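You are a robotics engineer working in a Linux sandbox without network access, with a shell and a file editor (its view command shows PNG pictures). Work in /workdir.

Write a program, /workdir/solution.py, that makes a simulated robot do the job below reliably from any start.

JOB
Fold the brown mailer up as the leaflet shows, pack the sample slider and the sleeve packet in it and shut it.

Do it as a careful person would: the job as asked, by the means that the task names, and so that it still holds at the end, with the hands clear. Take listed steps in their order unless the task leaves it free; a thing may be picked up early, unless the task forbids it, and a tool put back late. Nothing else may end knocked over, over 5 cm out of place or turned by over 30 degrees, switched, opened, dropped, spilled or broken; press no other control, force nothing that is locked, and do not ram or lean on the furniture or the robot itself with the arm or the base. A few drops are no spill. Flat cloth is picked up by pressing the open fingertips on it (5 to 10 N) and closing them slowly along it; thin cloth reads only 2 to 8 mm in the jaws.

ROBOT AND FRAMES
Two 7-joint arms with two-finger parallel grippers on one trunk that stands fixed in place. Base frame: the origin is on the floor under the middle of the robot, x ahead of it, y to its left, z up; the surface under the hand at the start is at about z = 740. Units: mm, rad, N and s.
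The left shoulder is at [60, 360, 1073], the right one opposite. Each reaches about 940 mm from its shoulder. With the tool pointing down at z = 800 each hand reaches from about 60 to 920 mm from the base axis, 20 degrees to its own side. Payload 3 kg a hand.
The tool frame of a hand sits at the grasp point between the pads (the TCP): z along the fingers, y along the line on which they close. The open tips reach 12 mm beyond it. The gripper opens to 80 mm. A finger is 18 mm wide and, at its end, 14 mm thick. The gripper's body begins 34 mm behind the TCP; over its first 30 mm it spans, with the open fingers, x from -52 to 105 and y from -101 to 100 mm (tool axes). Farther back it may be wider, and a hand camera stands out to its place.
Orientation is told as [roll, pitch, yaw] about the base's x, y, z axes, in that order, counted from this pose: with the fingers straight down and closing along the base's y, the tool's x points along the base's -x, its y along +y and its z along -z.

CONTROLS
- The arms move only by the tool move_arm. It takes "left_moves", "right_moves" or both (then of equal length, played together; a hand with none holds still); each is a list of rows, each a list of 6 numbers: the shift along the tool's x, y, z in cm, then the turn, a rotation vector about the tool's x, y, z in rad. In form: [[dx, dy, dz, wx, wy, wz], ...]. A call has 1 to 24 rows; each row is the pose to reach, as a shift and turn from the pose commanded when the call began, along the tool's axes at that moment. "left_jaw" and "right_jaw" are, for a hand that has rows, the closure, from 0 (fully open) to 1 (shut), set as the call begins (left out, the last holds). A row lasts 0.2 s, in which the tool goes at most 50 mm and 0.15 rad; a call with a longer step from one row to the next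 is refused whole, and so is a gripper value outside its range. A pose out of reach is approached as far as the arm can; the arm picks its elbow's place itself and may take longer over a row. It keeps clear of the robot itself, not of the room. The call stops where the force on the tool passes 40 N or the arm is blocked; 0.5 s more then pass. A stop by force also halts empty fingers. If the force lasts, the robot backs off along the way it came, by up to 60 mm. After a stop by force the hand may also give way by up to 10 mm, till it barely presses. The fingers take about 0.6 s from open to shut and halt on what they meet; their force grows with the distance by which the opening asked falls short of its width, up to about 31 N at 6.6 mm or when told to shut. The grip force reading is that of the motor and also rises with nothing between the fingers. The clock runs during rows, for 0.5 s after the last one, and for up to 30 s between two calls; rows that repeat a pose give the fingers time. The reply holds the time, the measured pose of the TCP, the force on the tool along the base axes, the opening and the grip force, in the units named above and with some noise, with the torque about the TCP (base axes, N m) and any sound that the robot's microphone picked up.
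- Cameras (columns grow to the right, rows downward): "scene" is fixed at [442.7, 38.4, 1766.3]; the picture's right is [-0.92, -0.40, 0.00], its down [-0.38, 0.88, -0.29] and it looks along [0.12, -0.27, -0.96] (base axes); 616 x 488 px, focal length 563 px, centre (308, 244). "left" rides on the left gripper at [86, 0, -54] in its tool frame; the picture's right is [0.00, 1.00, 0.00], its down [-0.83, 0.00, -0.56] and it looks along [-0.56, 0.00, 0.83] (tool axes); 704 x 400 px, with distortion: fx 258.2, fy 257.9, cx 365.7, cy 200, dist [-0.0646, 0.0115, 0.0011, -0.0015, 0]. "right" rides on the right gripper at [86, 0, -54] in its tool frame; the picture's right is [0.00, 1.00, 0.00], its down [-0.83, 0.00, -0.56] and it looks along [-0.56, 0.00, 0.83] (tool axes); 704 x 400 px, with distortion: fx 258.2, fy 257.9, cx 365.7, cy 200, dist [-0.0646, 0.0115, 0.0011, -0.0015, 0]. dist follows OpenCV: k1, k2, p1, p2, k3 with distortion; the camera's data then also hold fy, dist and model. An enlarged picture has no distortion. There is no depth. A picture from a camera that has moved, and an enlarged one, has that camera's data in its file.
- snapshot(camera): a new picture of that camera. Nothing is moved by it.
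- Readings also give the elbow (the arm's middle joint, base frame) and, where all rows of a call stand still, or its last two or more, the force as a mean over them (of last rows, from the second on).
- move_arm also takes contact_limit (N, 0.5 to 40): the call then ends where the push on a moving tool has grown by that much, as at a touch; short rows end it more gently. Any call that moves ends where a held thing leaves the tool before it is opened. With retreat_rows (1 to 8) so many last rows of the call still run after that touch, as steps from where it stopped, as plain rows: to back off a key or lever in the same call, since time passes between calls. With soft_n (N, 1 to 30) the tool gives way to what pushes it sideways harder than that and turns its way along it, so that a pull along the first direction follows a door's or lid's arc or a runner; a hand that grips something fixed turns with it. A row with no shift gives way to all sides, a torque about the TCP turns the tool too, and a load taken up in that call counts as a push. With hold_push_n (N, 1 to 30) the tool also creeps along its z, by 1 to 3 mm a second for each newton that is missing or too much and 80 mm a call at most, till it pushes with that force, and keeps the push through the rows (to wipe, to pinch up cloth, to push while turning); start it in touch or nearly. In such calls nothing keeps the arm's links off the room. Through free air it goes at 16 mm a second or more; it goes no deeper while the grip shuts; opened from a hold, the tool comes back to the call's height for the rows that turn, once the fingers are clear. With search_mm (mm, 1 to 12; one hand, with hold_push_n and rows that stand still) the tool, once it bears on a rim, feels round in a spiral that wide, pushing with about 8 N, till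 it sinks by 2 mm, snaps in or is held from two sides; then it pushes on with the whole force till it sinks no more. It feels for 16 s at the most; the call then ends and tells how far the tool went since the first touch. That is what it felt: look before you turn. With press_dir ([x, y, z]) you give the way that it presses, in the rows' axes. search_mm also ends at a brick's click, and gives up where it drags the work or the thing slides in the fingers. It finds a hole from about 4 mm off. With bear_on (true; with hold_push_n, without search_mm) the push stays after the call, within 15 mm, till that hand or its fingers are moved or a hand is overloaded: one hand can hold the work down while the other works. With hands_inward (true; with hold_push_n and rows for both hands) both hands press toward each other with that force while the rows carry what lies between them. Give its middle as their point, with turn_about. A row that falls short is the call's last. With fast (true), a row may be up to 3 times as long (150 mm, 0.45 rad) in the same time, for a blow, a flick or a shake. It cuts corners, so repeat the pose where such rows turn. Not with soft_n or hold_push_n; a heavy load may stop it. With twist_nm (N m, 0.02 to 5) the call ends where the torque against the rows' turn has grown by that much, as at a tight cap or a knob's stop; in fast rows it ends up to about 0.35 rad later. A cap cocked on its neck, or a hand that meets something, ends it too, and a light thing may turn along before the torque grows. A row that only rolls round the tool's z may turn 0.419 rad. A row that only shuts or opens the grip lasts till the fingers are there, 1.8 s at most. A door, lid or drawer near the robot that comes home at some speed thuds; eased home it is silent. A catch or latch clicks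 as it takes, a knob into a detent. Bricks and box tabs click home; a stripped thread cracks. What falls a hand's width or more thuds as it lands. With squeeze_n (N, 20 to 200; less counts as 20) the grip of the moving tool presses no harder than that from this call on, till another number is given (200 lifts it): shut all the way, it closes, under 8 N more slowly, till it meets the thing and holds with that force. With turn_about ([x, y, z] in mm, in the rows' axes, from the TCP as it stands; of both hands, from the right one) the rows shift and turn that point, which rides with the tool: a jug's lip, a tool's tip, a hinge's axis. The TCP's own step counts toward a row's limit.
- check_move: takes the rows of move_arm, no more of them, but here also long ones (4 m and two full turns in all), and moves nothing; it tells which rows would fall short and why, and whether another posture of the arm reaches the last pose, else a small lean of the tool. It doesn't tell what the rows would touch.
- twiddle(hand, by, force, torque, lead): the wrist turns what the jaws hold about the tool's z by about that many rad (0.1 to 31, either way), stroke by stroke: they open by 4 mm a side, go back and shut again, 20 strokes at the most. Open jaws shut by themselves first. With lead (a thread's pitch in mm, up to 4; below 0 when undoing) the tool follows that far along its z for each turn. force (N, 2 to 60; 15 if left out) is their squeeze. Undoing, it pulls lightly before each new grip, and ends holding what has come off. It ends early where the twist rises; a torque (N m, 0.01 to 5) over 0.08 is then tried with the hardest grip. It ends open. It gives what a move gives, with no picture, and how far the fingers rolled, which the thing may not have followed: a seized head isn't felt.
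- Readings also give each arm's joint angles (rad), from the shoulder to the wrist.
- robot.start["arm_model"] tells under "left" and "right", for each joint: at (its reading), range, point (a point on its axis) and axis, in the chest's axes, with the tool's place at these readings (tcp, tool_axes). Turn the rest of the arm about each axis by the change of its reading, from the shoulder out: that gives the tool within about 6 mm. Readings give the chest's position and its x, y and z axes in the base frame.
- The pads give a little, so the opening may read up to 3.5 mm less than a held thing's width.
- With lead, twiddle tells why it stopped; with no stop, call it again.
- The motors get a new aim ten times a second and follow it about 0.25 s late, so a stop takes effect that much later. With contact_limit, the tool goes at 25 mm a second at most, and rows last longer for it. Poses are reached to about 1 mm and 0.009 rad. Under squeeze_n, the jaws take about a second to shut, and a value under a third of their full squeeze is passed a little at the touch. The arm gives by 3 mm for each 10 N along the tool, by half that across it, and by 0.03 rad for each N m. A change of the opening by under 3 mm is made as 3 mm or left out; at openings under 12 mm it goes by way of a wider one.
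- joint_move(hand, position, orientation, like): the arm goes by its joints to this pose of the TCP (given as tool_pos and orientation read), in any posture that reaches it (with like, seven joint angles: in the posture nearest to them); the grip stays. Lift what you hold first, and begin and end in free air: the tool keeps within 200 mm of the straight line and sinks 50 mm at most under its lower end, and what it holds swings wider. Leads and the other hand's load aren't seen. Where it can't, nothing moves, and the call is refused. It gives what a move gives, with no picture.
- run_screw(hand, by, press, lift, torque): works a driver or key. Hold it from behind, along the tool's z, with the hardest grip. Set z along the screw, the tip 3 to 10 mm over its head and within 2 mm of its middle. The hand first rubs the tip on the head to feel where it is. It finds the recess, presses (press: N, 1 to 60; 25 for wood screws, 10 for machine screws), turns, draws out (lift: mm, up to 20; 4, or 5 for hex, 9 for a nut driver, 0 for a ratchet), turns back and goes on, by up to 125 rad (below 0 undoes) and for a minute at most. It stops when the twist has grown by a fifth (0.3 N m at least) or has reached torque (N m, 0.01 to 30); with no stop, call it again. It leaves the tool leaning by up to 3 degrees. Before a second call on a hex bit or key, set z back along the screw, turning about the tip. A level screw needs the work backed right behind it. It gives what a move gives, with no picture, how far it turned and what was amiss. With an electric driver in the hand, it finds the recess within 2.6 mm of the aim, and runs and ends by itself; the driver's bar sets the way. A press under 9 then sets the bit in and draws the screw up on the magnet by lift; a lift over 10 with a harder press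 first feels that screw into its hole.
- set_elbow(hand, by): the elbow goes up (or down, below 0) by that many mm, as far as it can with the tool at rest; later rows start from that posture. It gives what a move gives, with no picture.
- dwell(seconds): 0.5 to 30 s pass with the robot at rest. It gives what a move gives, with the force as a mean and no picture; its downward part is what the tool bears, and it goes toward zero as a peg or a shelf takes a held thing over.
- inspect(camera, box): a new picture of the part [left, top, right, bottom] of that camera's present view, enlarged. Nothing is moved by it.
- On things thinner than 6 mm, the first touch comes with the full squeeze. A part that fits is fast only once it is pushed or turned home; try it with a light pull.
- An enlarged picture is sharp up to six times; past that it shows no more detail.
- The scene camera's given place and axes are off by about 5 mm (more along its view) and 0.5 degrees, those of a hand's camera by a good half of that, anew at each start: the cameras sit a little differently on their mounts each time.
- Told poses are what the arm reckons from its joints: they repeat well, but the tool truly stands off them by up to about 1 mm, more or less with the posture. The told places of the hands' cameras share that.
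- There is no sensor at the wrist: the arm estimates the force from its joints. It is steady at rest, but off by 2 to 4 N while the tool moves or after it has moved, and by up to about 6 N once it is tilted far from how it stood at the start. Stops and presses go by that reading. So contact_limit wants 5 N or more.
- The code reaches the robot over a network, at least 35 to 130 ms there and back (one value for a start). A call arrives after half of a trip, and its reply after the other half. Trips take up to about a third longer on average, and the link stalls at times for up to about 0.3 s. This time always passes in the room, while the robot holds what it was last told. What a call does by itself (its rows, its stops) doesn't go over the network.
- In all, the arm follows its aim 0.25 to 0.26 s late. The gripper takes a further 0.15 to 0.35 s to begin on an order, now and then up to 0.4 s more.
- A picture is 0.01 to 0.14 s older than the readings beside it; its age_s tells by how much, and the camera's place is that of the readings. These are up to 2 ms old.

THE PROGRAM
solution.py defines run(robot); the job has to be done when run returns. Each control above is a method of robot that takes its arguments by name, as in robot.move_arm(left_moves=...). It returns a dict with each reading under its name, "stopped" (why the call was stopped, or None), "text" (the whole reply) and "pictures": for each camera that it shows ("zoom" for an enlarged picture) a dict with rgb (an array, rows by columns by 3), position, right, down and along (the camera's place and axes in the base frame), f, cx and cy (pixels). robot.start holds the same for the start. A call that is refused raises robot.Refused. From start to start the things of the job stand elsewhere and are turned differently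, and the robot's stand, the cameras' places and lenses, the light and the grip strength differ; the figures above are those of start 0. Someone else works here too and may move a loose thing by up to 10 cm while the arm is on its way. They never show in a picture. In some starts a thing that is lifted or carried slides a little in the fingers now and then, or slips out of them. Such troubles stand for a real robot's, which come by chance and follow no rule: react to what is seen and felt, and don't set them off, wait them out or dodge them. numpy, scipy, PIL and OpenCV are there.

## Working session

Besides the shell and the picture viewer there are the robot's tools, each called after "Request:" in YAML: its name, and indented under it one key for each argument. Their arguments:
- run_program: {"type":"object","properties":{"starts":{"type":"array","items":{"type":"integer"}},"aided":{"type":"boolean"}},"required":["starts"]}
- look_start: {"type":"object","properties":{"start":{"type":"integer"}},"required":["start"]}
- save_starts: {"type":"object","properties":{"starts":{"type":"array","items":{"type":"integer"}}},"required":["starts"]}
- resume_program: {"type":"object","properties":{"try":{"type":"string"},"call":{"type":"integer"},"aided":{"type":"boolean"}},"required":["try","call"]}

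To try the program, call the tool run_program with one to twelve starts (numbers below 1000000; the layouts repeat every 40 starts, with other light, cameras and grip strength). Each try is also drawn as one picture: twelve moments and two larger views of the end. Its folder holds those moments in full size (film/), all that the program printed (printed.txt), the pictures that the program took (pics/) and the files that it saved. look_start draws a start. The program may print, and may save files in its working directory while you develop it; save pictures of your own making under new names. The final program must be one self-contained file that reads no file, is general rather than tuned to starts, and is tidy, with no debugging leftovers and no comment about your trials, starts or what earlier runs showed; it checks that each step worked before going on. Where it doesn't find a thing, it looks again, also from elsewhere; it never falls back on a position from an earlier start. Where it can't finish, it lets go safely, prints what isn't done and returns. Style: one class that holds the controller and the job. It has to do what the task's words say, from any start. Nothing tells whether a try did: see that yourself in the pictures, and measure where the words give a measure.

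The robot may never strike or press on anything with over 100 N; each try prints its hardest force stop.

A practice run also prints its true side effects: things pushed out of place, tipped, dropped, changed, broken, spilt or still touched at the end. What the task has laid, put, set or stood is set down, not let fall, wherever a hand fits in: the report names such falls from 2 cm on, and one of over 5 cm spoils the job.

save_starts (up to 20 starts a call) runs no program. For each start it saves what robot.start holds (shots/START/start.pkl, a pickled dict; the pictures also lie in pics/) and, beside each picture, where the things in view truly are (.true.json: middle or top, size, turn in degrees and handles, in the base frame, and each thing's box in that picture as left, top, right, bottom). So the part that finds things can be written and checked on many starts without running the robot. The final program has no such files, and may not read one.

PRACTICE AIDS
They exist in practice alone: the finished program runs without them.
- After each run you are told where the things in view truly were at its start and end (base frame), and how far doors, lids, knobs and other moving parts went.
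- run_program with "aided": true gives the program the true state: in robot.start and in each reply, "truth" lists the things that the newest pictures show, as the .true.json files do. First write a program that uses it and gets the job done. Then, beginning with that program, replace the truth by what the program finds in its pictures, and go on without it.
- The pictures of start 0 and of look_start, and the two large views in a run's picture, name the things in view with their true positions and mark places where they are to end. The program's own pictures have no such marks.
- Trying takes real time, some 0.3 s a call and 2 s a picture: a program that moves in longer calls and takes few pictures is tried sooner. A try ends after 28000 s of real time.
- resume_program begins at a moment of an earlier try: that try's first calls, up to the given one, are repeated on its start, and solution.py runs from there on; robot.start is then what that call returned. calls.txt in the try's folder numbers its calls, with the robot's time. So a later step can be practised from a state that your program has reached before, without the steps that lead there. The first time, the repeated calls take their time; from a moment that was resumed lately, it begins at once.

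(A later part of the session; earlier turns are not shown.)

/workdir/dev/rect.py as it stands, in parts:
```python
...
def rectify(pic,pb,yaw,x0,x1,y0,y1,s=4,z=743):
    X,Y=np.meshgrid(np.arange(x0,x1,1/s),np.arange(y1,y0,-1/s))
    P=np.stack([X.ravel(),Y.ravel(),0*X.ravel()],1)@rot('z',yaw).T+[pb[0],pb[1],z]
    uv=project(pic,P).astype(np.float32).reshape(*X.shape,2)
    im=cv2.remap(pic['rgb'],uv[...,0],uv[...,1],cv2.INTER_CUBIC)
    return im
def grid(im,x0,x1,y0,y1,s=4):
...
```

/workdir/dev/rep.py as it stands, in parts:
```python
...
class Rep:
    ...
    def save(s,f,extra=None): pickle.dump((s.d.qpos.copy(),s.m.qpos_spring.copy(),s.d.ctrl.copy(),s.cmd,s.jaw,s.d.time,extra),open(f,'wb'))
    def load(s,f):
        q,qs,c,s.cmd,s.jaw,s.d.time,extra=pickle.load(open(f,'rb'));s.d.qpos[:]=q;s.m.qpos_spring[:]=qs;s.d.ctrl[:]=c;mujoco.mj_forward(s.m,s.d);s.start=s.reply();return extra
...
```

Request:
run_program:
  starts: [0,6,12,14,16,18,24,29]
  aided: true

```text
start 0: the program ran to its end; ended at 26 s after 22 calls; force stops 0; side effects: none; picture: runs/052_start0/film.png
truly, at the start (base frame, mm): brown mailer middle [585.0, -96.0, 741.0], turned -168.0 degrees; sample slider middle [597.0, 146.0, 749.0], turned -123.0 degrees; brown mailer inside top [586.0, -100.0, 743.0], turned -168.0 degrees; sleeve packet middle [521.0, -442.0, 749.0], turned -85.0 degrees; brown mailer front wall middle [567.0, -13.0, 741.0], turned to 0.0 degrees (shut 90.0, open 0.0); brown mailer left front ear middle [679.0, 10.0, 741.0], turned to -0.0 degrees (shut 90.0, open 0.0); brown mailer tuck flap middle [639.0, -340.0, 741.0], turned to -0.0 degrees (shut 90.0, open 0.0); brown mailer right lid wing middle [519.0, -284.0, 741.0], turned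 to 0.0 degrees (shut 90.0, open 0.0); brown mailer lid middle [622.0, -262.0, 741.0], turned to -0.0 degrees (shut 90.0, open 0.0); brown mailer right front ear middle [456.0, -38.0, 741.0], turned to -0.0 degrees (shut 90.0, open 0.0); brown mailer back wall middle [604.0, -180.0, 741.0], turned to -0.0 degrees (shut 90.0, open 0.0); brown mailer right back ear middle [492.0, -203.0, 741.0], turned to 0.0 degrees (shut 90.0, open 0.0); brown mailer left lid wing middle [724.0, -240.0, 741.0], turned to 0.0 degrees (shut 90.0, open 0.0); brown mailer left outer wall middle [708.0, -70.0, 741.0], turned to -0.0 degrees (shut 90.0, open 0.0); brown mailer left wall top middle [742.0, -62.0, 741.0], turned to 0.0 degrees (shut 90.0, open 0.0); brown mailer left inner wall middle [775.0, -55.0, 741.0], turned to 0.0 degrees (shut 90.0, open 0.0)
truly, at the end (base frame, mm): brown mailer middle [585.0, -96.0, 741.0], turned -168.0 degrees; sample slider middle [597.0, 146.0, 749.0], turned -123.0 degrees; brown mailer inside top [586.0, -100.0, 743.0], turned -168.0 degrees; sleeve packet middle [521.0, -442.0, 749.0], turned -85.0 degrees; brown mailer tuck flap middle [639.0, -340.0, 741.0], turned to -0.0 degrees (shut 90.0, open 0.0); brown mailer right lid wing middle [519.0, -284.0, 741.0], turned to 0.0 degrees (shut 90.0, open 0.0); brown mailer lid middle [622.0, -262.0, 741.0], turned to -0.0 degrees (shut 90.0, open 0.0); brown mailer right back ear middle [492.0, -203.0, 741.0], turned to 0.0 degrees (shut 90.0, open 0.0); brown mailer back wall middle [604.0, -180.0, 741.0], turned to -0.0 degrees (shut 90.0, open 0.0); brown mailer left lid wing middle [724.0, -240.0, 741.0], turned to 0.0 degrees (shut 90.0, open 0.0); brown mailer right outer wall middle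 [463.0, -123.0, 741.0], turned to -0.0 degrees (shut 90.0, open 0.0); brown mailer right wall top middle [429.0, -130.0, 741.0], turned to -0.0 degrees (shut 90.0, open 0.0); brown mailer right inner wall middle [396.0, -138.0, 741.0], turned to -0.0 degrees (shut 90.0, open 0.0); brown mailer left back ear middle [714.0, -154.0, 741.0], turned to 0.0 degrees (shut 90.0, open 0.0); brown mailer right front ear middle [456.0, -38.0, 741.0], turned to -0.0 degrees (shut 90.0, open 0.0); brown mailer left outer wall middle [708.0, -70.0, 741.0], turned to -0.0 degrees (shut 90.0, open 0.0)
truly, parts that move: brown mailer front wall turns from 90 (shut) to 0 (open) degrees: 0 at the start, 0 to 0 on the way, 0 at the end; brown mailer left front ear turns from 90 (shut) to 0 (open) degrees: -0 at the start, -0 to -0 on the way, -0 at the end; brown mailer tuck flap turns from 90 (shut) to 0 (open) degrees: -0 at the start, -0 to -0 on the way, -0 at the end; brown mailer right lid wing turns from 90 (shut) to 0 (open) degrees: 0 at the start, 0 to 0 on the way, 0 at the end; brown mailer lid turns from 90 (shut) to 0 (open) degrees: -0 at the start, -0 to -0 on the way, -0 at the end; brown mailer right front ear turns from 90 (shut) to 0 (open) degrees: -0 at the start, -0 to -0 on the way, -0 at the end; brown mailer back wall turns from 90 (shut) to 0 (open) degrees: -0 at the start, -0 to -0 on the way, -0 at the end; brown mailer right back ear turns from 90 (shut) to 0 (open) degrees: 0 at the start, 0 to 0 on the way, 0 at the end
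[0.412, -0.471, -0.045, 2.094, 0.017, 1.613, 0.374]
[0.407, -0.471, -0.042, 2.093, 0.016, 1.614, 0.37]
[0.483, 0.405, -0.105, 2.115, 0.07, 0.627, 1.326] [ 0.5 -0.1  0.6]
[0.274, 0.18, -0.429, 2.505, 0.161, 0.48, 1.19] [ 0.2 -0.4  0. ]

start 6: the program ran to its end; ended at 29 s after 22 calls; force stops 0; side effects: none; picture: runs/052_start6/film.png
truly, at the start (base frame, mm): brown mailer middle [496.0, 14.0, 741.0], turned 90.0 degrees; sample slider middle [631.0, 370.0, 749.0], turned -123.0 degrees; brown mailer inside top [492.0, 14.0, 743.0], turned 90.0 degrees; sleeve packet middle [674.0, -159.0, 749.0], turned -146.0 degrees; brown mailer left front ear middle [580.0, -100.0, 741.0], turned to -0.0 degrees (shut 90.0, open 0.0); brown mailer left wall top middle [496.0, -146.0, 741.0], turned to 0.0 degrees (shut 90.0, open 0.0); brown mailer left inner wall middle [496.0, -180.0, 741.0], turned to 0.0 degrees (shut 90.0, open 0.0); brown mailer left outer wall middle [496.0, -111.0, 741.0], turned to -0.0 degrees (shut 90.0, open 0.0); brown mailer front wall middle [581.0, 14.0, 741.0], turned to 0.0 degrees (shut 90.0, open 0.0); brown mailer left back ear middle [412.0, -100.0, 741.0], turned to 0.0 degrees (shut 90.0, open 0.0); brown mailer right inner wall middle [496.0, 208.0, 741.0], turned to 0.0 degrees (shut 90.0, open 0.0); brown mailer right wall top middle [496.0, 174.0, 741.0], turned to 0.0 degrees (shut 90.0, open 0.0); brown mailer right front ear middle [580.0, 128.0, 741.0], turned to -0.0 degrees (shut 90.0, open 0.0); brown mailer right outer wall middle [496.0, 139.0, 741.0], turned to -0.0 degrees (shut 90.0, open 0.0); brown mailer back wall middle [410.0, 14.0, 741.0], turned to -0.0 degrees (shut 90.0,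 open 0.0); brown mailer right back ear middle [412.0, 128.0, 741.0], turned to -0.0 degrees (shut 90.0, open 0.0)
truly, at the end (base frame, mm): brown mailer middle [496.0, 14.0, 741.0], turned 90.0 degrees; sample slider middle [631.0, 370.0, 749.0], turned -123.0 degrees; brown mailer inside top [492.0, 14.0, 743.0], turned 90.0 degrees; sleeve packet middle [674.0, -159.0, 749.0], turned -146.0 degrees; brown mailer left front ear middle [580.0, -100.0, 741.0], turned to -0.0 degrees (shut 90.0, open 0.0); brown mailer left wall top middle [496.0, -146.0, 741.0], turned to 0.0 degrees (shut 90.0, open 0.0); brown mailer left inner wall middle [496.0, -180.0, 741.0], turned to 0.0 degrees (shut 90.0, open 0.0); leaflet middle [886.0, -97.0, 873.0], turned -101.0 degrees; brown mailer left outer wall middle [496.0, -111.0, 741.0], turned to -0.0 degrees (shut 90.0, open 0.0); brown mailer front wall middle [581.0, 14.0, 741.0], turned to 0.0 degrees (shut 90.0, open 0.0); brown mailer left back ear middle [412.0, -100.0, 741.0], turned to 0.0 degrees (shut 90.0, open 0.0); brown mailer right front ear middle [580.0, 128.0, 741.0], turned to -0.0 degrees (shut 90.0, open 0.0); brown mailer back wall middle [410.0, 14.0, 741.0], turned to -0.0 degrees (shut 90.0, open 0.0); brown mailer right outer wall middle [496.0, 139.0, 741.0], turned to -0.0 degrees (shut 90.0, open 0.0); brown mailer left lid wing middle [326.0, -91.0, 741.0], turned to 0.0 degrees (shut 90.0, open 0.0); brown mailer right wall top middle [496.0, 174.0, 741.0], turned to 0.0 degrees (shut 90.0, open 0.0)
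truly, parts that move: brown mailer left front ear turns from 90 (shut) to 0 (open) degrees: -0 at the start, -0 to -0 on the way, -0 at the end; brown mailer left wall top turns from 90 (shut) to 0 (open) degrees: 0 at the start, 0 to 0 on the way, 0 at the end; brown mailer left inner wall turns from 90 (shut) to 0 (open) degrees: 0 at the start, 0 to 0 on the way, 0 at the end; brown mailer left outer wall turns from 90 (shut) to 0 (open) degrees: -0 at the start, -0 to -0 on the way, -0 at the end; brown mailer front wall turns from 90 (shut) to 0 (open) degrees: 0 at the start, 0 to 0 on the way, 0 at the end; brown mailer left back ear turns from 90 (shut) to 0 (open) degrees: 0 at the start, 0 to 0 on the way, 0 at the end; brown mailer right inner wall turns from 90 (shut) to 0 (open) degrees: 0 at the start, 0 to 0 on the way, 0 at the end; brown mailer right wall top turns from 90 (shut) to 0 (open) degrees: 0 at the start, 0 to 0 on the way, 0 at the end
[0.412, -0.469, -0.045, 2.091, 0.016, 1.614, 0.375]
[0.408, -0.469, -0.042, 2.093, 0.017, 1.614, 0.37]
[0.169, 0.394, -0.187, 2.14, 0.129, 0.618, 0.888] [0.6 1.  1.4]
[0.278, 0.565, 0.04, 1.838, -0.026, 0.74, -0.262] [ 0.7 -0.9  0.9]

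start 12: the program ran to its end; ended at 28 s after 22 calls; force stops 0; side effects: none; picture: runs/052_start12/film.png
truly, at the start (base frame, mm): brown mailer middle [583.0, 60.0, 741.0], turned 70.0 degrees; sample slider middle [728.0, 445.0, 749.0], turned 144.0 degrees; brown mailer inside top [579.0, 61.0, 743.0], turned 70.0 degrees; sleeve packet middle [585.0, -235.0, 749.0], turned -30.0 degrees; brown mailer right inner wall middle [648.0, 243.0, 741.0], turned to 0.0 degrees (shut 90.0, open 0.0); brown mailer right wall top middle [637.0, 211.0, 741.0], turned to 0.0 degrees (shut 90.0, open 0.0); brown mailer right outer wall middle [625.0, 178.0, 741.0], turned to -0.0 degrees (shut 90.0, open 0.0); brown mailer right back ear middle [542.0, 195.0, 741.0], turned to 0.0 degrees (shut 90.0, open 0.0); brown mailer right front ear middle [700.0, 139.0, 741.0], turned to -0.0 degrees (shut 90.0, open 0.0); brown mailer left wall top middle [530.0, -91.0, 741.0], turned to 0.0 degrees (shut 90.0, open 0.0); brown mailer left inner wall middle [518.0, -123.0, 741.0], turned to 0.0 degrees (shut 90.0, open 0.0); brown mailer left outer wall middle [541.0, -58.0, 741.0], turned to -0.0 degrees (shut 90.0, open 0.0); brown mailer right lid wing middle [458.0, 216.0, 741.0], turned to 0.0 degrees (shut 90.0, open 0.0); brown mailer left front ear middle [624.0, -75.0, 741.0], turned to -0.0 degrees (shut 90.0, open 0.0); brown mailer left back ear middle [466.0, -19.0, 741.0], turned to 0.0 degrees (shut 90.0, open 0.0); brown mailer back wall middle [502.0, 88.0, 741.0], turned to -0.0 degrees (shut 90.0, open 0.0)
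truly, at the end (base frame, mm): brown mailer middle [583.0, 60.0, 741.0], turned 70.0 degrees; sample slider middle [728.0, 445.0, 749.0], turned 144.0 degrees; brown mailer inside top [579.0, 61.0, 743.0], turned 70.0 degrees; sleeve packet middle [585.0, -235.0, 749.0], turned -30.0 degrees; brown mailer left inner wall middle [518.0, -123.0, 741.0], turned to 0.0 degrees (shut 90.0, open 0.0); brown mailer left wall top middle [530.0, -91.0, 741.0], turned to 0.0 degrees (shut 90.0, open 0.0); brown mailer left front ear middle [624.0, -75.0, 741.0], turned to -0.0 degrees (shut 90.0, open 0.0); brown mailer left outer wall middle [541.0, -58.0, 741.0], turned to -0.0 degrees (shut 90.0, open 0.0); brown mailer left back ear middle [466.0, -19.0, 741.0], turned to 0.0 degrees (shut 90.0, open 0.0); brown mailer front wall middle [663.0, 31.0, 741.0], turned to 0.0 degrees (shut 90.0, open 0.0); brown mailer left lid wing middle [388.0, 17.0, 741.0], turned to 0.0 degrees (shut 90.0, open 0.0); brown mailer back wall middle [502.0, 88.0, 741.0], turned to -0.0 degrees (shut 90.0, open 0.0); brown mailer lid middle [423.0, 116.0, 741.0], turned to -0.0 degrees (shut 90.0, open 0.0); brown mailer right front ear middle [700.0, 139.0, 741.0], turned to -0.0 degrees (shut 90.0, open 0.0); brown mailer right outer wall middle [625.0, 178.0, 741.0], turned to -0.0 degrees (shut 90.0, open 0.0); brown mailer right back ear middle [542.0, 195.0, 741.0], turned to 0.0 degrees (shut 90.0, open 0.0)
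truly, parts that move: brown mailer right inner wall turns from 90 (shut) to 0 (open) degrees: 0 at the start, 0 to 0 on the way, 0 at the end; brown mailer right wall top turns from 90 (shut) to 0 (open) degrees: 0 at the start, 0 to 0 on the way, 0 at the end; brown mailer right outer wall turns from 90 (shut) to 0 (open) degrees: -0 at the start, -0 to -0 on the way, -0 at the end; brown mailer right back ear turns from 90 (shut) to 0 (open) degrees: 0 at the start, 0 to 0 on the way, 0 at the end; brown mailer right front ear turns from 90 (shut) to 0 (open) degrees: -0 at the start, -0 to -0 on the way, -0 at the end; brown mailer left wall top turns from 90 (shut) to 0 (open) degrees: 0 at the start, 0 to 0 on the way, 0 at the end; brown mailer left inner wall turns from 90 (shut) to 0 (open) degrees: 0 at the start, 0 to 0 on the way, 0 at the end; brown mailer left outer wall turns from 90 (shut) to 0 (open) degrees: -0 at the start, -0 to -0 on the way, -0 at the end
[0.403, -0.468, -0.04, 2.091, 0.021, 1.618, 0.372]
[0.396, -0.471, -0.035, 2.094, 0.019, 1.613, 0.363]
[-0.047, 0.639, -0.091, 1.714, 0.08, 0.792, -0.808] [ 0.   0.6 -0.4]
[0.34, 0.318, -0.105, 2.262, 0.07, 0.564, 0.707] [-0.1 -0.8  0.4]

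start 14: the program ran to its end; ended at 29 s after 22 calls; force stops 0; side effects: none; picture: runs/052_start14/film.png
truly, at the start (base frame, mm): brown mailer middle [481.0, -49.0, 741.0], turned -125.0 degrees; sample slider middle [452.0, 288.0, 749.0], turned 88.0 degrees; brown mailer inside top [484.0, -51.0, 743.0], turned -125.0 degrees; sleeve packet middle [609.0, -337.0, 749.0], turned -100.0 degrees; brown mailer right back ear middle [485.0, -191.0, 741.0], turned to 0.0 degrees (shut 90.0, open 0.0); brown mailer right lid wing middle [560.0, -233.0, 741.0], turned to 0.0 degrees (shut 90.0, open 0.0); brown mailer left inner wall middle [592.0, 110.0, 741.0], turned to 0.0 degrees (shut 90.0, open 0.0); brown mailer right wall top middle [389.0, -180.0, 741.0], turned to 0.0 degrees (shut 90.0, open 0.0); brown mailer right inner wall middle [370.0, -208.0, 741.0], turned to 0.0 degrees (shut 90.0, open 0.0); brown mailer left front ear middle [477.0, 92.0, 741.0], turned to -0.0 degrees (shut 90.0, open 0.0); brown mailer right outer wall middle [409.0, -152.0, 741.0], turned to -0.0 degrees (shut 90.0, open 0.0); brown mailer left wall top middle [572.0, 82.0, 741.0], turned to 0.0 degrees (shut 90.0, open 0.0); brown mailer left outer wall middle [552.0, 53.0, 741.0], turned to -0.0 degrees (shut 90.0, open 0.0); brown mailer back wall middle [551.0, -98.0, 741.0], turned to -0.0 degrees (shut 90.0, open 0.0); brown mailer lid middle [620.0, -146.0, 741.0], turned to -0.0 degrees (shut 90.0, open 0.0); brown mailer right front ear middle [347.0, -94.0, 741.0], turned to -0.0 degrees (shut 90.0, open 0.0)
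truly, at the end (base frame, mm): brown mailer middle [481.0, -49.0, 741.0], turned -125.0 degrees; sample slider middle [452.0, 288.0, 749.0], turned 88.0 degrees; brown mailer inside top [484.0, -51.0, 743.0], turned -125.0 degrees; sleeve packet middle [609.0, -337.0, 749.0], turned -100.0 degrees; brown mailer right lid wing middle [560.0, -233.0, 741.0], turned to 0.0 degrees (shut 90.0, open 0.0); brown mailer tuck flap middle [685.0, -192.0, 741.0], turned to -0.0 degrees (shut 90.0, open 0.0); brown mailer lid middle [620.0, -146.0, 741.0], turned to -0.0 degrees (shut 90.0, open 0.0); brown mailer right back ear middle [485.0, -191.0, 741.0], turned to 0.0 degrees (shut 90.0, open 0.0); brown mailer back wall middle [551.0, -98.0, 741.0], turned to -0.0 degrees (shut 90.0, open 0.0); brown mailer right wall top middle [389.0, -180.0, 741.0], turned to 0.0 degrees (shut 90.0, open 0.0); brown mailer right inner wall middle [370.0, -208.0, 741.0], turned to 0.0 degrees (shut 90.0, open 0.0); brown mailer right outer wall middle [409.0, -152.0, 741.0], turned to -0.0 degrees (shut 90.0, open 0.0); brown mailer left lid wing middle [680.0, -60.0, 741.0], turned to 0.0 degrees (shut 90.0, open 0.0); brown mailer left back ear middle [615.0, -4.0, 741.0], turned to 0.0 degrees (shut 90.0, open 0.0); brown mailer right front ear middle [347.0, -94.0, 741.0], turned to -0.0 degrees (shut 90.0, open 0.0); brown mailer front wall middle [411.0, 0.0, 741.0], turned to 0.0 degrees (shut 90.0, open 0.0)
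truly, parts that move: brown mailer right back ear turns from 90 (shut) to 0 (open) degrees: 0 at the start, 0 to 0 on the way, 0 at the end; brown mailer right lid wing turns from 90 (shut) to 0 (open) degrees: 0 at the start, 0 to 0 on the way, 0 at the end; brown mailer left inner wall turns from 90 (shut) to 0 (open) degrees: 0 at the start, 0 to 0 on the way, 0 at the end; brown mailer right wall top turns from 90 (shut) to 0 (open) degrees: 0 at the start, 0 to 0 on the way, 0 at the end; brown mailer right inner wall turns from 90 (shut) to 0 (open) degrees: 0 at the start, 0 to 0 on the way, 0 at the end; brown mailer left front ear turns from 90 (shut) to 0 (open) degrees: -0 at the start, -0 to -0 on the way, -0 at the end; brown mailer right outer wall turns from 90 (shut) to 0 (open) degrees: -0 at the start, -0 to -0 on the way, -0 at the end; brown mailer left wall top turns from 90 (shut) to 0 (open) degrees: 0 at the start, 0 to 0 on the way, 0 at the end
[0.408, -0.469, -0.042, 2.093, 0.016, 1.613, 0.372]
[0.407, -0.469, -0.042, 2.093, 0.019, 1.614, 0.372]
[0.368, 0.005, -0.187, 2.737, 0.007, 0.4, 1.709] [-0.5  0.4  0.3]
[0.133, 0.339, -0.089, 2.225, 0.051, 0.579, -1.393] [0.1 0.  0.6]

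start 16: the program ran to its end; ended at 31 s after 22 calls; force stops 0; side effects: none; picture: runs/052_start16/film.png
truly, at the start (base frame, mm): brown mailer middle [677.0, 22.0, 741.0], turned 56.0 degrees; sample slider middle [838.0, 354.0, 749.0], turned -69.0 degrees; brown mailer inside top [674.0, 24.0, 743.0], turned 56.0 degrees; sleeve packet middle [606.0, -300.0, 749.0], turned -42.0 degrees; brown mailer left inner wall middle [569.0, -139.0, 741.0], turned to 0.0 degrees (shut 90.0, open 0.0); brown mailer left wall top middle [588.0, -111.0, 741.0], turned to 0.0 degrees (shut 90.0, open 0.0); brown mailer left front ear middle [684.0, -119.0, 741.0], turned to -0.0 degrees (shut 90.0, open 0.0); brown mailer right lid wing middle [595.0, 204.0, 741.0], turned to 0.0 degrees (shut 90.0, open 0.0); brown mailer left outer wall middle [608.0, -82.0, 741.0], turned to -0.0 degrees (shut 90.0, open 0.0); brown mailer right back ear middle [671.0, 163.0, 741.0], turned to 0.0 degrees (shut 90.0, open 0.0); brown mailer left back ear middle [544.0, -26.0, 741.0], turned to 0.0 degrees (shut 90.0, open 0.0); brown mailer right inner wall middle [785.0, 183.0, 741.0], turned to 0.0 degrees (shut 90.0, open 0.0); brown mailer right wall top middle [766.0, 155.0, 741.0], turned to 0.0 degrees (shut 90.0, open 0.0); brown mailer lid middle [536.0, 116.0, 741.0], turned to -0.0 degrees (shut 90.0, open 0.0); brown mailer front wall middle [748.0, -25.0, 741.0], turned to 0.0 degrees (shut 90.0, open 0.0); brown mailer tuck flap middle [470.0, 161.0, 741.0], turned to -0.0 degrees (shut 90.0, open 0.0)
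truly, at the end (base frame, mm): brown mailer middle [677.0, 22.0, 741.0], turned 56.0 degrees; sample slider middle [838.0, 354.0, 749.0], turned -69.0 degrees; brown mailer inside top [674.0, 24.0, 743.0], turned 56.0 degrees; sleeve packet middle [606.0, -300.0, 749.0], turned -42.0 degrees; brown mailer left inner wall middle [569.0, -139.0, 741.0], turned to 0.0 degrees (shut 90.0, open 0.0); brown mailer left wall top middle [588.0, -111.0, 741.0], turned to 0.0 degrees (shut 90.0, open 0.0); brown mailer left front ear middle [684.0, -119.0, 741.0], turned to -0.0 degrees (shut 90.0, open 0.0); brown mailer left outer wall middle [608.0, -82.0, 741.0], turned to -0.0 degrees (shut 90.0, open 0.0); brown mailer left back ear middle [544.0, -26.0, 741.0], turned to 0.0 degrees (shut 90.0, open 0.0); brown mailer front wall middle [748.0, -25.0, 741.0], turned to 0.0 degrees (shut 90.0, open 0.0); brown mailer left lid wing middle [478.0, 29.0, 741.0], turned to 0.0 degrees (shut 90.0, open 0.0); brown mailer back wall middle [606.0, 70.0, 741.0], turned to -0.0 degrees (shut 90.0, open 0.0); brown mailer lid middle [536.0, 116.0, 741.0], turned to -0.0 degrees (shut 90.0, open 0.0); brown mailer right front ear middle [810.0, 70.0, 741.0], turned to -0.0 degrees (shut 90.0, open 0.0)
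truly, parts that move: brown mailer left inner wall turns from 90 (shut) to 0 (open) degrees: 0 at the start, 0 to 0 on the way, 0 at the end; brown mailer left wall top turns from 90 (shut) to 0 (open) degrees: 0 at the start, 0 to 0 on the way, 0 at the end; brown mailer left front ear turns from 90 (shut) to 0 (open) degrees: -0 at the start, -0 to -0 on the way, -0 at the end; brown mailer right lid wing turns from 90 (shut) to 0 (open) degrees: 0 at the start, 0 to 0 on the way, 0 at the end; brown mailer left outer wall turns from 90 (shut) to 0 (open) degrees: -0 at the start, -0 to -0 on the way, -0 at the end; brown mailer right back ear turns from 90 (shut) to 0 (open) degrees: 0 at the start, 0 to 0 on the way, 0 at the end; brown mailer left back ear turns from 90 (shut) to 0 (open) degrees: 0 at the start, 0 to 0 on the way, 0 at the end; brown mailer right inner wall turns from 90 (shut) to 0 (open) degrees: 0 at the start, 0 to 0 on the way, 0 at the end
[0.405, -0.469, -0.04, 2.093, 0.019, 1.616, 0.367]
[0.403, -0.471, -0.038, 2.094, 0.016, 1.614, 0.372]
[-0.042, 1.011, 0.084, 1.042, -0.084, 1.093, -1.164] [-0.2  0.1 -0.2]
[0.361, 0.347, -0.246, 2.224, 0.15, 0.586, 0.74] [-0.3 -1.   0.2]

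start 18: the program ran to its end; ended at 28 s after 22 calls; force stops 0; side effects: none; picture: runs/052_start18/film.png
truly, at the start (base frame, mm): brown mailer middle [529.0, 9.0, 741.0], turned -117.0 degrees; sample slider middle [506.0, 357.0, 749.0], turned 129.0 degrees; brown mailer inside top [533.0, 7.0, 743.0], turned -117.0 degrees; sleeve packet middle [514.0, -287.0, 749.0], turned 17.0 degrees; brown mailer left inner wall middle [618.0, 182.0, 741.0], turned to 0.0 degrees (shut 90.0, open 0.0); brown mailer left front ear middle [506.0, 149.0, 741.0], turned to -0.0 degrees (shut 90.0, open 0.0); brown mailer left wall top middle [602.0, 151.0, 741.0], turned to 0.0 degrees (shut 90.0, open 0.0); brown mailer left outer wall middle [586.0, 120.0, 741.0], turned to -0.0 degrees (shut 90.0, open 0.0); brown mailer right lid wing middle [632.0, -162.0, 741.0], turned to 0.0 degrees (shut 90.0, open 0.0); brown mailer left back ear middle [656.0, 72.0, 741.0], turned to 0.0 degrees (shut 90.0, open 0.0); brown mailer right back ear middle [552.0, -130.0, 741.0], turned to 0.0 degrees (shut 90.0, open 0.0); brown mailer front wall middle [453.0, 48.0, 741.0], turned to 0.0 degrees (shut 90.0, open 0.0); brown mailer right inner wall middle [440.0, -164.0, 741.0], turned to 0.0 degrees (shut 90.0, open 0.0); brown mailer right wall top middle [456.0, -133.0, 741.0], turned to 0.0 degrees (shut 90.0, open 0.0); brown mailer tuck flap middle [751.0, -105.0, 741.0], turned to -0.0 degrees (shut 90.0, open 0.0); brown mailer lid middle [680.0, -68.0, 741.0], turned to -0.0 degrees (shut 90.0, open 0.0)
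truly, at the end (base frame, mm): brown mailer middle [529.0, 9.0, 741.0], turned -117.0 degrees; sample slider middle [506.0, 357.0, 749.0], turned 129.0 degrees; brown mailer inside top [533.0, 7.0, 743.0], turned -117.0 degrees; sleeve packet middle [514.0, -287.0, 749.0], turned 17.0 degrees; brown mailer right inner wall middle [440.0, -164.0, 741.0], turned to 0.0 degrees (shut 90.0, open 0.0); brown mailer right back ear middle [552.0, -130.0, 741.0], turned to 0.0 degrees (shut 90.0, open 0.0); brown mailer right wall top middle [456.0, -133.0, 741.0], turned to 0.0 degrees (shut 90.0, open 0.0); brown mailer right lid wing middle [632.0, -162.0, 741.0], turned to 0.0 degrees (shut 90.0, open 0.0); brown mailer right outer wall middle [472.0, -102.0, 741.0], turned to -0.0 degrees (shut 90.0, open 0.0); brown mailer right front ear middle [402.0, -54.0, 741.0], turned to -0.0 degrees (shut 90.0, open 0.0); brown mailer back wall middle [605.0, -30.0, 741.0], turned to -0.0 degrees (shut 90.0, open 0.0); brown mailer lid middle [680.0, -68.0, 741.0], turned to -0.0 degrees (shut 90.0, open 0.0); brown mailer tuck flap middle [751.0, -105.0, 741.0], turned to -0.0 degrees (shut 90.0, open 0.0); brown mailer front wall middle [453.0, 48.0, 741.0], turned to 0.0 degrees (shut 90.0, open 0.0); brown mailer left lid wing middle [728.0, 25.0, 741.0], turned to 0.0 degrees (shut 90.0, open 0.0); brown mailer left back ear middle [656.0, 72.0, 741.0], turned to 0.0 degrees (shut 90.0, open 0.0)
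truly, parts that move: brown mailer left inner wall turns from 90 (shut) to 0 (open) degrees: 0 at the start, 0 to 0 on the way, 0 at the end; brown mailer left front ear turns from 90 (shut) to 0 (open) degrees: -0 at the start, -0 to -0 on the way, -0 at the end; brown mailer left wall top turns from 90 (shut) to 0 (open) degrees: 0 at the start, 0 to 0 on the way, 0 at the end; brown mailer left outer wall turns from 90 (shut) to 0 (open) degrees: -0 at the start, -0 to -0 on the way, -0 at the end; brown mailer right lid wing turns from 90 (shut) to 0 (open) degrees: 0 at the start, 0 to 0 on the way, 0 at the end; brown mailer left back ear turns from 90 (shut) to 0 (open) degrees: 0 at the start, 0 to 0 on the way, 0 at the end; brown mailer right back ear turns from 90 (shut) to 0 (open) degrees: 0 at the start, 0 to 0 on the way, 0 at the end; brown mailer front wall turns from 90 (shut) to 0 (open) degrees: 0 at the start, 0 to 0 on the way, 0 at the end
[0.41, -0.468, -0.045, 2.091, 0.019, 1.618, 0.368]
[0.408, -0.473, -0.042, 2.098, 0.019, 1.611, 0.374]
[0.131, 0.113, -0.12, 2.58, 0.028, 0.452, -0.906] [-0.3  0.7  0.8]
[0.321, 0.143, -0.157, 2.538, 0.056, 0.464, -0.18] [-0.6 -0.6  0.9]

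start 24: the program ran to its end; ended at 26 s after 22 calls; force stops 0; side effects: none; picture: runs/052_start24/film.png
truly, at the start (base frame, mm): brown mailer middle [459.0, -36.0, 741.0], turned -96.0 degrees; sample slider middle [354.0, 345.0, 749.0], turned 176.0 degrees; brown mailer inside top [463.0, -37.0, 743.0], turned -96.0 degrees; sleeve packet middle [625.0, -344.0, 749.0], turned 163.0 degrees; brown mailer left inner wall middle [480.0, 157.0, 741.0], turned to 0.0 degrees (shut 90.0, open 0.0); brown mailer left wall top middle [476.0, 123.0, 741.0], turned to 0.0 degrees (shut 90.0, open 0.0); brown mailer right back ear middle [531.0, -158.0, 741.0], turned to 0.0 degrees (shut 90.0, open 0.0); brown mailer left outer wall middle [473.0, 88.0, 741.0], turned to -0.0 degrees (shut 90.0, open 0.0); brown mailer left back ear middle [555.0, 68.0, 741.0], turned to 0.0 degrees (shut 90.0, open 0.0); brown mailer right lid wing middle [617.0, -159.0, 741.0], turned to 0.0 degrees (shut 90.0, open 0.0); brown mailer right wall top middle [442.0, -195.0, 741.0], turned to 0.0 degrees (shut 90.0, open 0.0); brown mailer right outer wall middle [446.0, -161.0, 741.0], turned to -0.0 degrees (shut 90.0, open 0.0); brown mailer right inner wall middle [439.0, -229.0, 741.0], turned to 0.0 degrees (shut 90.0, open 0.0); brown mailer left lid wing middle [639.0, 50.0, 741.0], turned to 0.0 degrees (shut 90.0, open 0.0); brown mailer left front ear middle [388.0, 86.0, 741.0], turned to -0.0 degrees (shut 90.0, open 0.0); brown mailer back wall middle [544.0, -45.0, 741.0], turned to -0.0 degrees (shut 90.0, open 0.0)
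truly, at the end (base frame, mm): brown mailer middle [459.0, -36.0, 741.0], turned -96.0 degrees; sample slider middle [354.0, 345.0, 749.0], turned 176.0 degrees; brown mailer inside top [463.0, -37.0, 743.0], turned -96.0 degrees; sleeve packet middle [625.0, -344.0, 749.0], turned 163.0 degrees; brown mailer right lid wing middle [617.0, -159.0, 741.0], turned to 0.0 degrees (shut 90.0, open 0.0); brown mailer right back ear middle [531.0, -158.0, 741.0], turned to 0.0 degrees (shut 90.0, open 0.0); brown mailer right inner wall middle [439.0, -229.0, 741.0], turned to 0.0 degrees (shut 90.0, open 0.0); brown mailer right wall top middle [442.0, -195.0, 741.0], turned to 0.0 degrees (shut 90.0, open 0.0); brown mailer right outer wall middle [446.0, -161.0, 741.0], turned to -0.0 degrees (shut 90.0, open 0.0); brown mailer lid middle [628.0, -54.0, 741.0], turned to -0.0 degrees (shut 90.0, open 0.0); brown mailer tuck flap middle [708.0, -63.0, 741.0], turned to -0.0 degrees (shut 90.0, open 0.0); brown mailer back wall middle [544.0, -45.0, 741.0], turned to -0.0 degrees (shut 90.0, open 0.0); pen pot middle [910.0, -520.0, 789.0], turned -90.0 degrees; brown mailer right front ear middle [364.0, -140.0, 741.0], turned to -0.0 degrees (shut 90.0, open 0.0); leaflet middle [863.0, -28.0, 873.0], turned -99.0 degrees; brown mailer left lid wing middle [639.0, 50.0, 741.0], turned to 0.0 degrees (shut 90.0, open 0.0)
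truly, parts that move: brown mailer left inner wall turns from 90 (shut) to 0 (open) degrees: 0 at the start, 0 to 0 on the way, 0 at the end; brown mailer left wall top turns from 90 (shut) to 0 (open) degrees: 0 at the start, 0 to 0 on the way, 0 at the end; brown mailer right back ear turns from 90 (shut) to 0 (open) degrees: 0 at the start, 0 to 0 on the way, 0 at the end; brown mailer left outer wall turns from 90 (shut) to 0 (open) degrees: -0 at the start, -0 to -0 on the way, -0 at the end; brown mailer left back ear turns from 90 (shut) to 0 (open) degrees: 0 at the start, 0 to 0 on the way, 0 at the end; brown mailer right lid wing turns from 90 (shut) to 0 (open) degrees: 0 at the start, 0 to 0 on the way, 0 at the end; brown mailer right wall top turns from 90 (shut) to 0 (open) degrees: 0 at the start, 0 to 0 on the way, 0 at the end; brown mailer right outer wall turns from 90 (shut) to 0 (open) degrees: -0 at the start, -0 to -0 on the way, -0 at the end
[0.408, -0.469, -0.042, 2.093, 0.014, 1.616, 0.37]
[0.403, -0.471, -0.038, 2.094, 0.019, 1.613, 0.372]
[0.599, -0.314, -0.723, 3.032, -0.543, 0.403, 0.337] [-0.9 -0.4 -0.2]
[0.229, 0.379, -0.199, 2.168, 0.133, 0.602, 0.232] [-0.3 -1.1  0.7]

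start 29: the program ran to its end; ended at 27 s after 22 calls; force stops 0; side effects: none; picture: runs/052_start29/film.png
truly, at the start (base frame, mm): brown mailer middle [541.0, -106.0, 741.0], turned -61.0 degrees; sample slider middle [526.0, 282.0, 749.0], turned 151.0 degrees; brown mailer inside top [544.0, -104.0, 743.0], turned -61.0 degrees; sleeve packet middle [671.0, -377.0, 749.0], turned -68.0 degrees; brown mailer left lid wing middle [637.0, 69.0, 741.0], turned to 0.0 degrees (shut 90.0, open 0.0); brown mailer left back ear middle [558.0, 34.0, 741.0], turned to 0.0 degrees (shut 90.0, open 0.0); brown mailer right inner wall middle [636.0, -275.0, 741.0], turned to 0.0 degrees (shut 90.0, open 0.0); brown mailer right wall top middle [619.0, -245.0, 741.0], turned to 0.0 degrees (shut 90.0, open 0.0); brown mailer tuck flap middle [758.0, 17.0, 741.0], turned to -0.0 degrees (shut 90.0, open 0.0); brown mailer lid middle [688.0, -23.0, 741.0], turned to -0.0 degrees (shut 90.0, open 0.0); brown mailer right outer wall middle [602.0, -215.0, 741.0], turned to -0.0 degrees (shut 90.0, open 0.0); brown mailer right front ear middle [523.0, -246.0, 741.0], turned to -0.0 degrees (shut 90.0, open 0.0); brown mailer left wall top middle [462.0, 33.0, 741.0], turned to 0.0 degrees (shut 90.0, open 0.0); brown mailer left inner wall middle [445.0, 63.0, 741.0], turned to 0.0 degrees (shut 90.0, open 0.0); brown mailer back wall middle [615.0, -64.0, 741.0], turned to -0.0 degrees (shut 90.0, open 0.0); brown mailer left outer wall middle [479.0, 3.0, 741.0], turned to -0.0 degrees (shut 90.0, open 0.0)
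truly, at the end (base frame, mm): brown mailer middle [541.0, -106.0, 741.0], turned -61.0 degrees; sample slider middle [526.0, 282.0, 749.0], turned 151.0 degrees; brown mailer inside top [544.0, -104.0, 743.0], turned -61.0 degrees; sleeve packet middle [671.0, -377.0, 749.0], turned -68.0 degrees; brown mailer right inner wall middle [636.0, -275.0, 741.0], turned to 0.0 degrees (shut 90.0, open 0.0); brown mailer right wall top middle [619.0, -245.0, 741.0], turned to 0.0 degrees (shut 90.0, open 0.0); brown mailer right outer wall middle [602.0, -215.0, 741.0], turned to -0.0 degrees (shut 90.0, open 0.0); brown mailer right front ear middle [523.0, -246.0, 741.0], turned to -0.0 degrees (shut 90.0, open 0.0); brown mailer right back ear middle [670.0, -164.0, 741.0], turned to 0.0 degrees (shut 90.0, open 0.0); brown mailer right lid wing middle [740.0, -114.0, 741.0], turned to 0.0 degrees (shut 90.0, open 0.0); brown mailer front wall middle [466.0, -148.0, 741.0], turned to 0.0 degrees (shut 90.0, open 0.0); brown mailer back wall middle [615.0, -64.0, 741.0], turned to -0.0 degrees (shut 90.0, open 0.0); pen pot middle [960.0, -570.0, 789.0], turned -90.0 degrees; brown mailer lid middle [688.0, -23.0, 741.0], turned to -0.0 degrees (shut 90.0, open 0.0); leaflet middle [922.0, -70.0, 873.0], turned -88.0 degrees; brown mailer tuck flap middle [758.0, 17.0, 741.0], turned to -0.0 degrees (shut 90.0, open 0.0)
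truly, parts that move: brown mailer left lid wing turns from 90 (shut) to 0 (open) degrees: 0 at the start, 0 to 0 on the way, 0 at the end; brown mailer left back ear turns from 90 (shut) to 0 (open) degrees: 0 at the start, 0 to 0 on the way, 0 at the end; brown mailer right inner wall turns from 90 (shut) to 0 (open) degrees: 0 at the start, 0 to 0 on the way, 0 at the end; brown mailer right wall top turns from 90 (shut) to 0 (open) degrees: 0 at the start, 0 to 0 on the way, 0 at the end; brown mailer tuck flap turns from 90 (shut) to 0 (open) degrees: -0 at the start, -0 to -0 on the way, -0 at the end; brown mailer lid turns from 90 (shut) to 0 (open) degrees: -0 at the start, -0 to -0 on the way, -0 at the end; brown mailer right outer wall turns from 90 (shut) to 0 (open) degrees: -0 at the start, -0 to -0 on the way, -0 at the end; brown mailer right front ear turns from 90 (shut) to 0 (open) degrees: -0 at the start, -0 to -0 on the way, -0 at the end
[0.407, -0.468, -0.04, 2.091, 0.017, 1.616, 0.372]
[0.41, -0.473, -0.044, 2.096, 0.014, 1.611, 0.374]
[0.194, 0.169, -0.028, 2.496, 0.012, 0.476, -0.354] [-0.3  1.2  0.8]
[0.281, 0.504, -0.319, 1.981, 0.243, 0.693, 0.997] [ 0.5 -0.3  1.1]
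```

```bash
ls /workdir/runs | tail -8
```

```text
052_start0
052_start12
052_start14
052_start16
052_start18
052_start24
052_start29
052_start6
```

```bash
cd /workdir; python - <<'EOF'
import pickle,cv2,numpy as np
v=pickle.load(open('runs/052_start14/views.pkl','rb'));w=pickle.load(open('runs/052_start16/views.pkl','rb'))
ims=[a['pic']['rgb'] for a in (v[0],v[1],v[2],v[4],v[5],v[9],w[0],w[9])]
cv2.imwrite('/tmp/m.png',np.vstack([np.hstack(ims[r*2:r*2+2]) for r in range(4)])[...,::-1])
print({k:x for k,x in v[0]['pic'].items() if k!='rgb'})
EOF
```

```text
{'position': array([ 339.7,  219.9, 1302.7]), 'right': array([-8.e-04,  1.e+00,  4.e-04]), 'down': array([8.801e-01, 5.000e-04, 4.747e-01]), 'along': array([ 4.747e-01,  7.000e-04, -8.801e-01]), 'f': 258.2, 'cx': 365.7, 'cy': 200.0, 'fy': 257.9, 'dist': array([-0.0646,  0.0115,  0.0011, -0.0015,  0.    ]), 'model': 'radial', 'age_s': 0.14}
```

View /tmp/m.png

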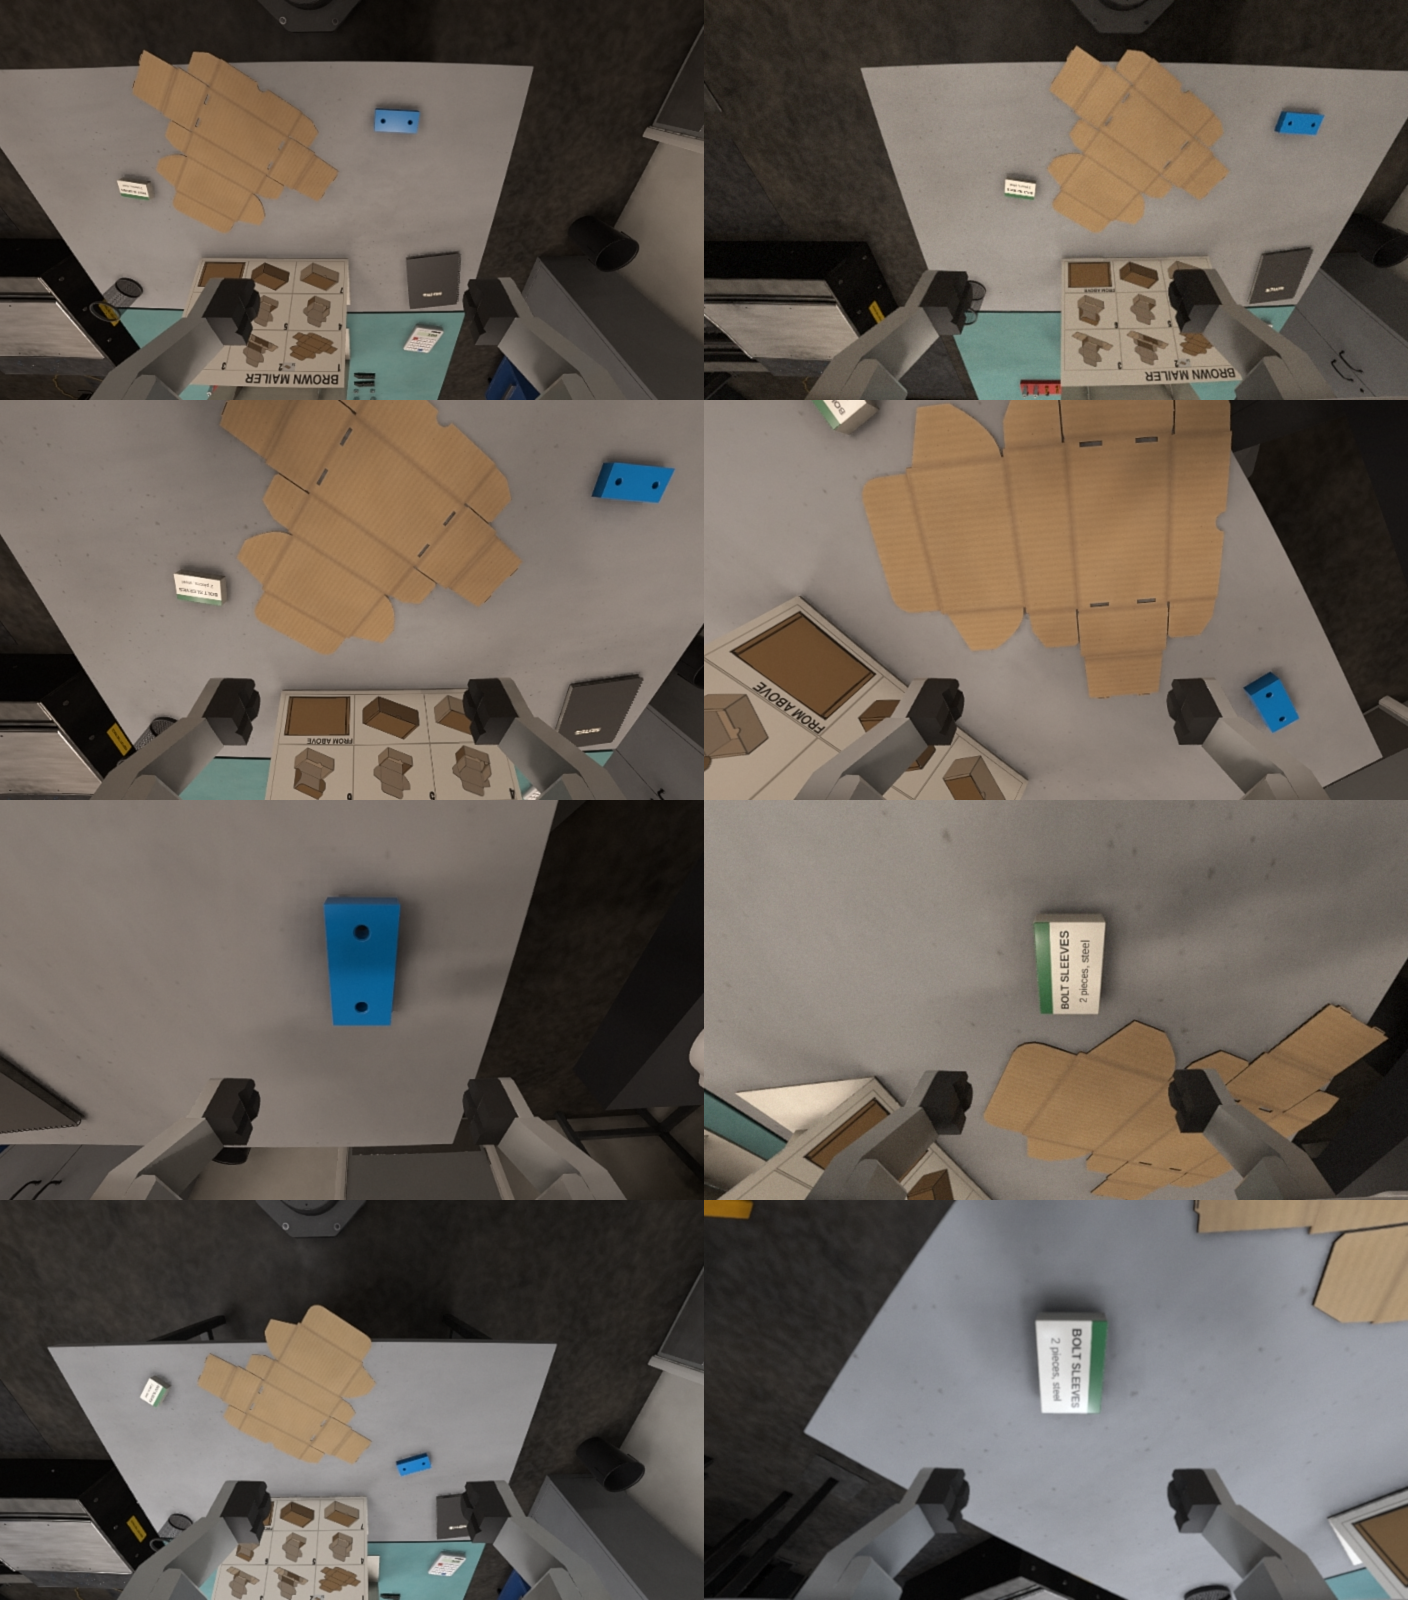

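```bash
cd /workdir/dev; python - <<'EOF'
exec(open('rect.py').read().split("if __name__")[0])
import pickle
ims=[]
for n in (14,16,6,0):
    v=pickle.load(open(f'../runs/052_start{n}/views.pkl','rb'))
    t=[t for t in v[9]['truth'] if t['name']=='sleeve packet'][0]
    ims.append(grid(rectify(v[9]['pic'],t['centre'],t['yaw'],-50,50,-40,40,4,759),-50,50,-40,40))
Image.fromarray(np.hstack(ims)).save('/tmp/a.png')
ims=[]
for n in (0,6,12,14,16,18,24,29):
    v=pickle.load(open(f'../runs/052_start{n}/views.pkl','rb'))
    a=[rectify(v[i]['pic'],[0,0],-90,-800,800,200,1100,.25,740) for i in(0,1)]
    a[0][:,200:]=a[1][:,200:];im=a[0]
    for x in range(300,1100,100): cv2.line(im,(0,(1100-x)//4),(8,(1100-x)//4),(255,255,0))
    for y in range(0,400,25): cv2.line(im,(y,225),(y,215),(255,255,0))
    ims.append(im)
Image.fromarray(np.vstack([np.hstack(ims[:4]),np.hstack(ims[4:]),np.array(Image.open('/tmp/a.png'))])).save('/tmp/a.png')
EOF
```

```text
(no output)
```

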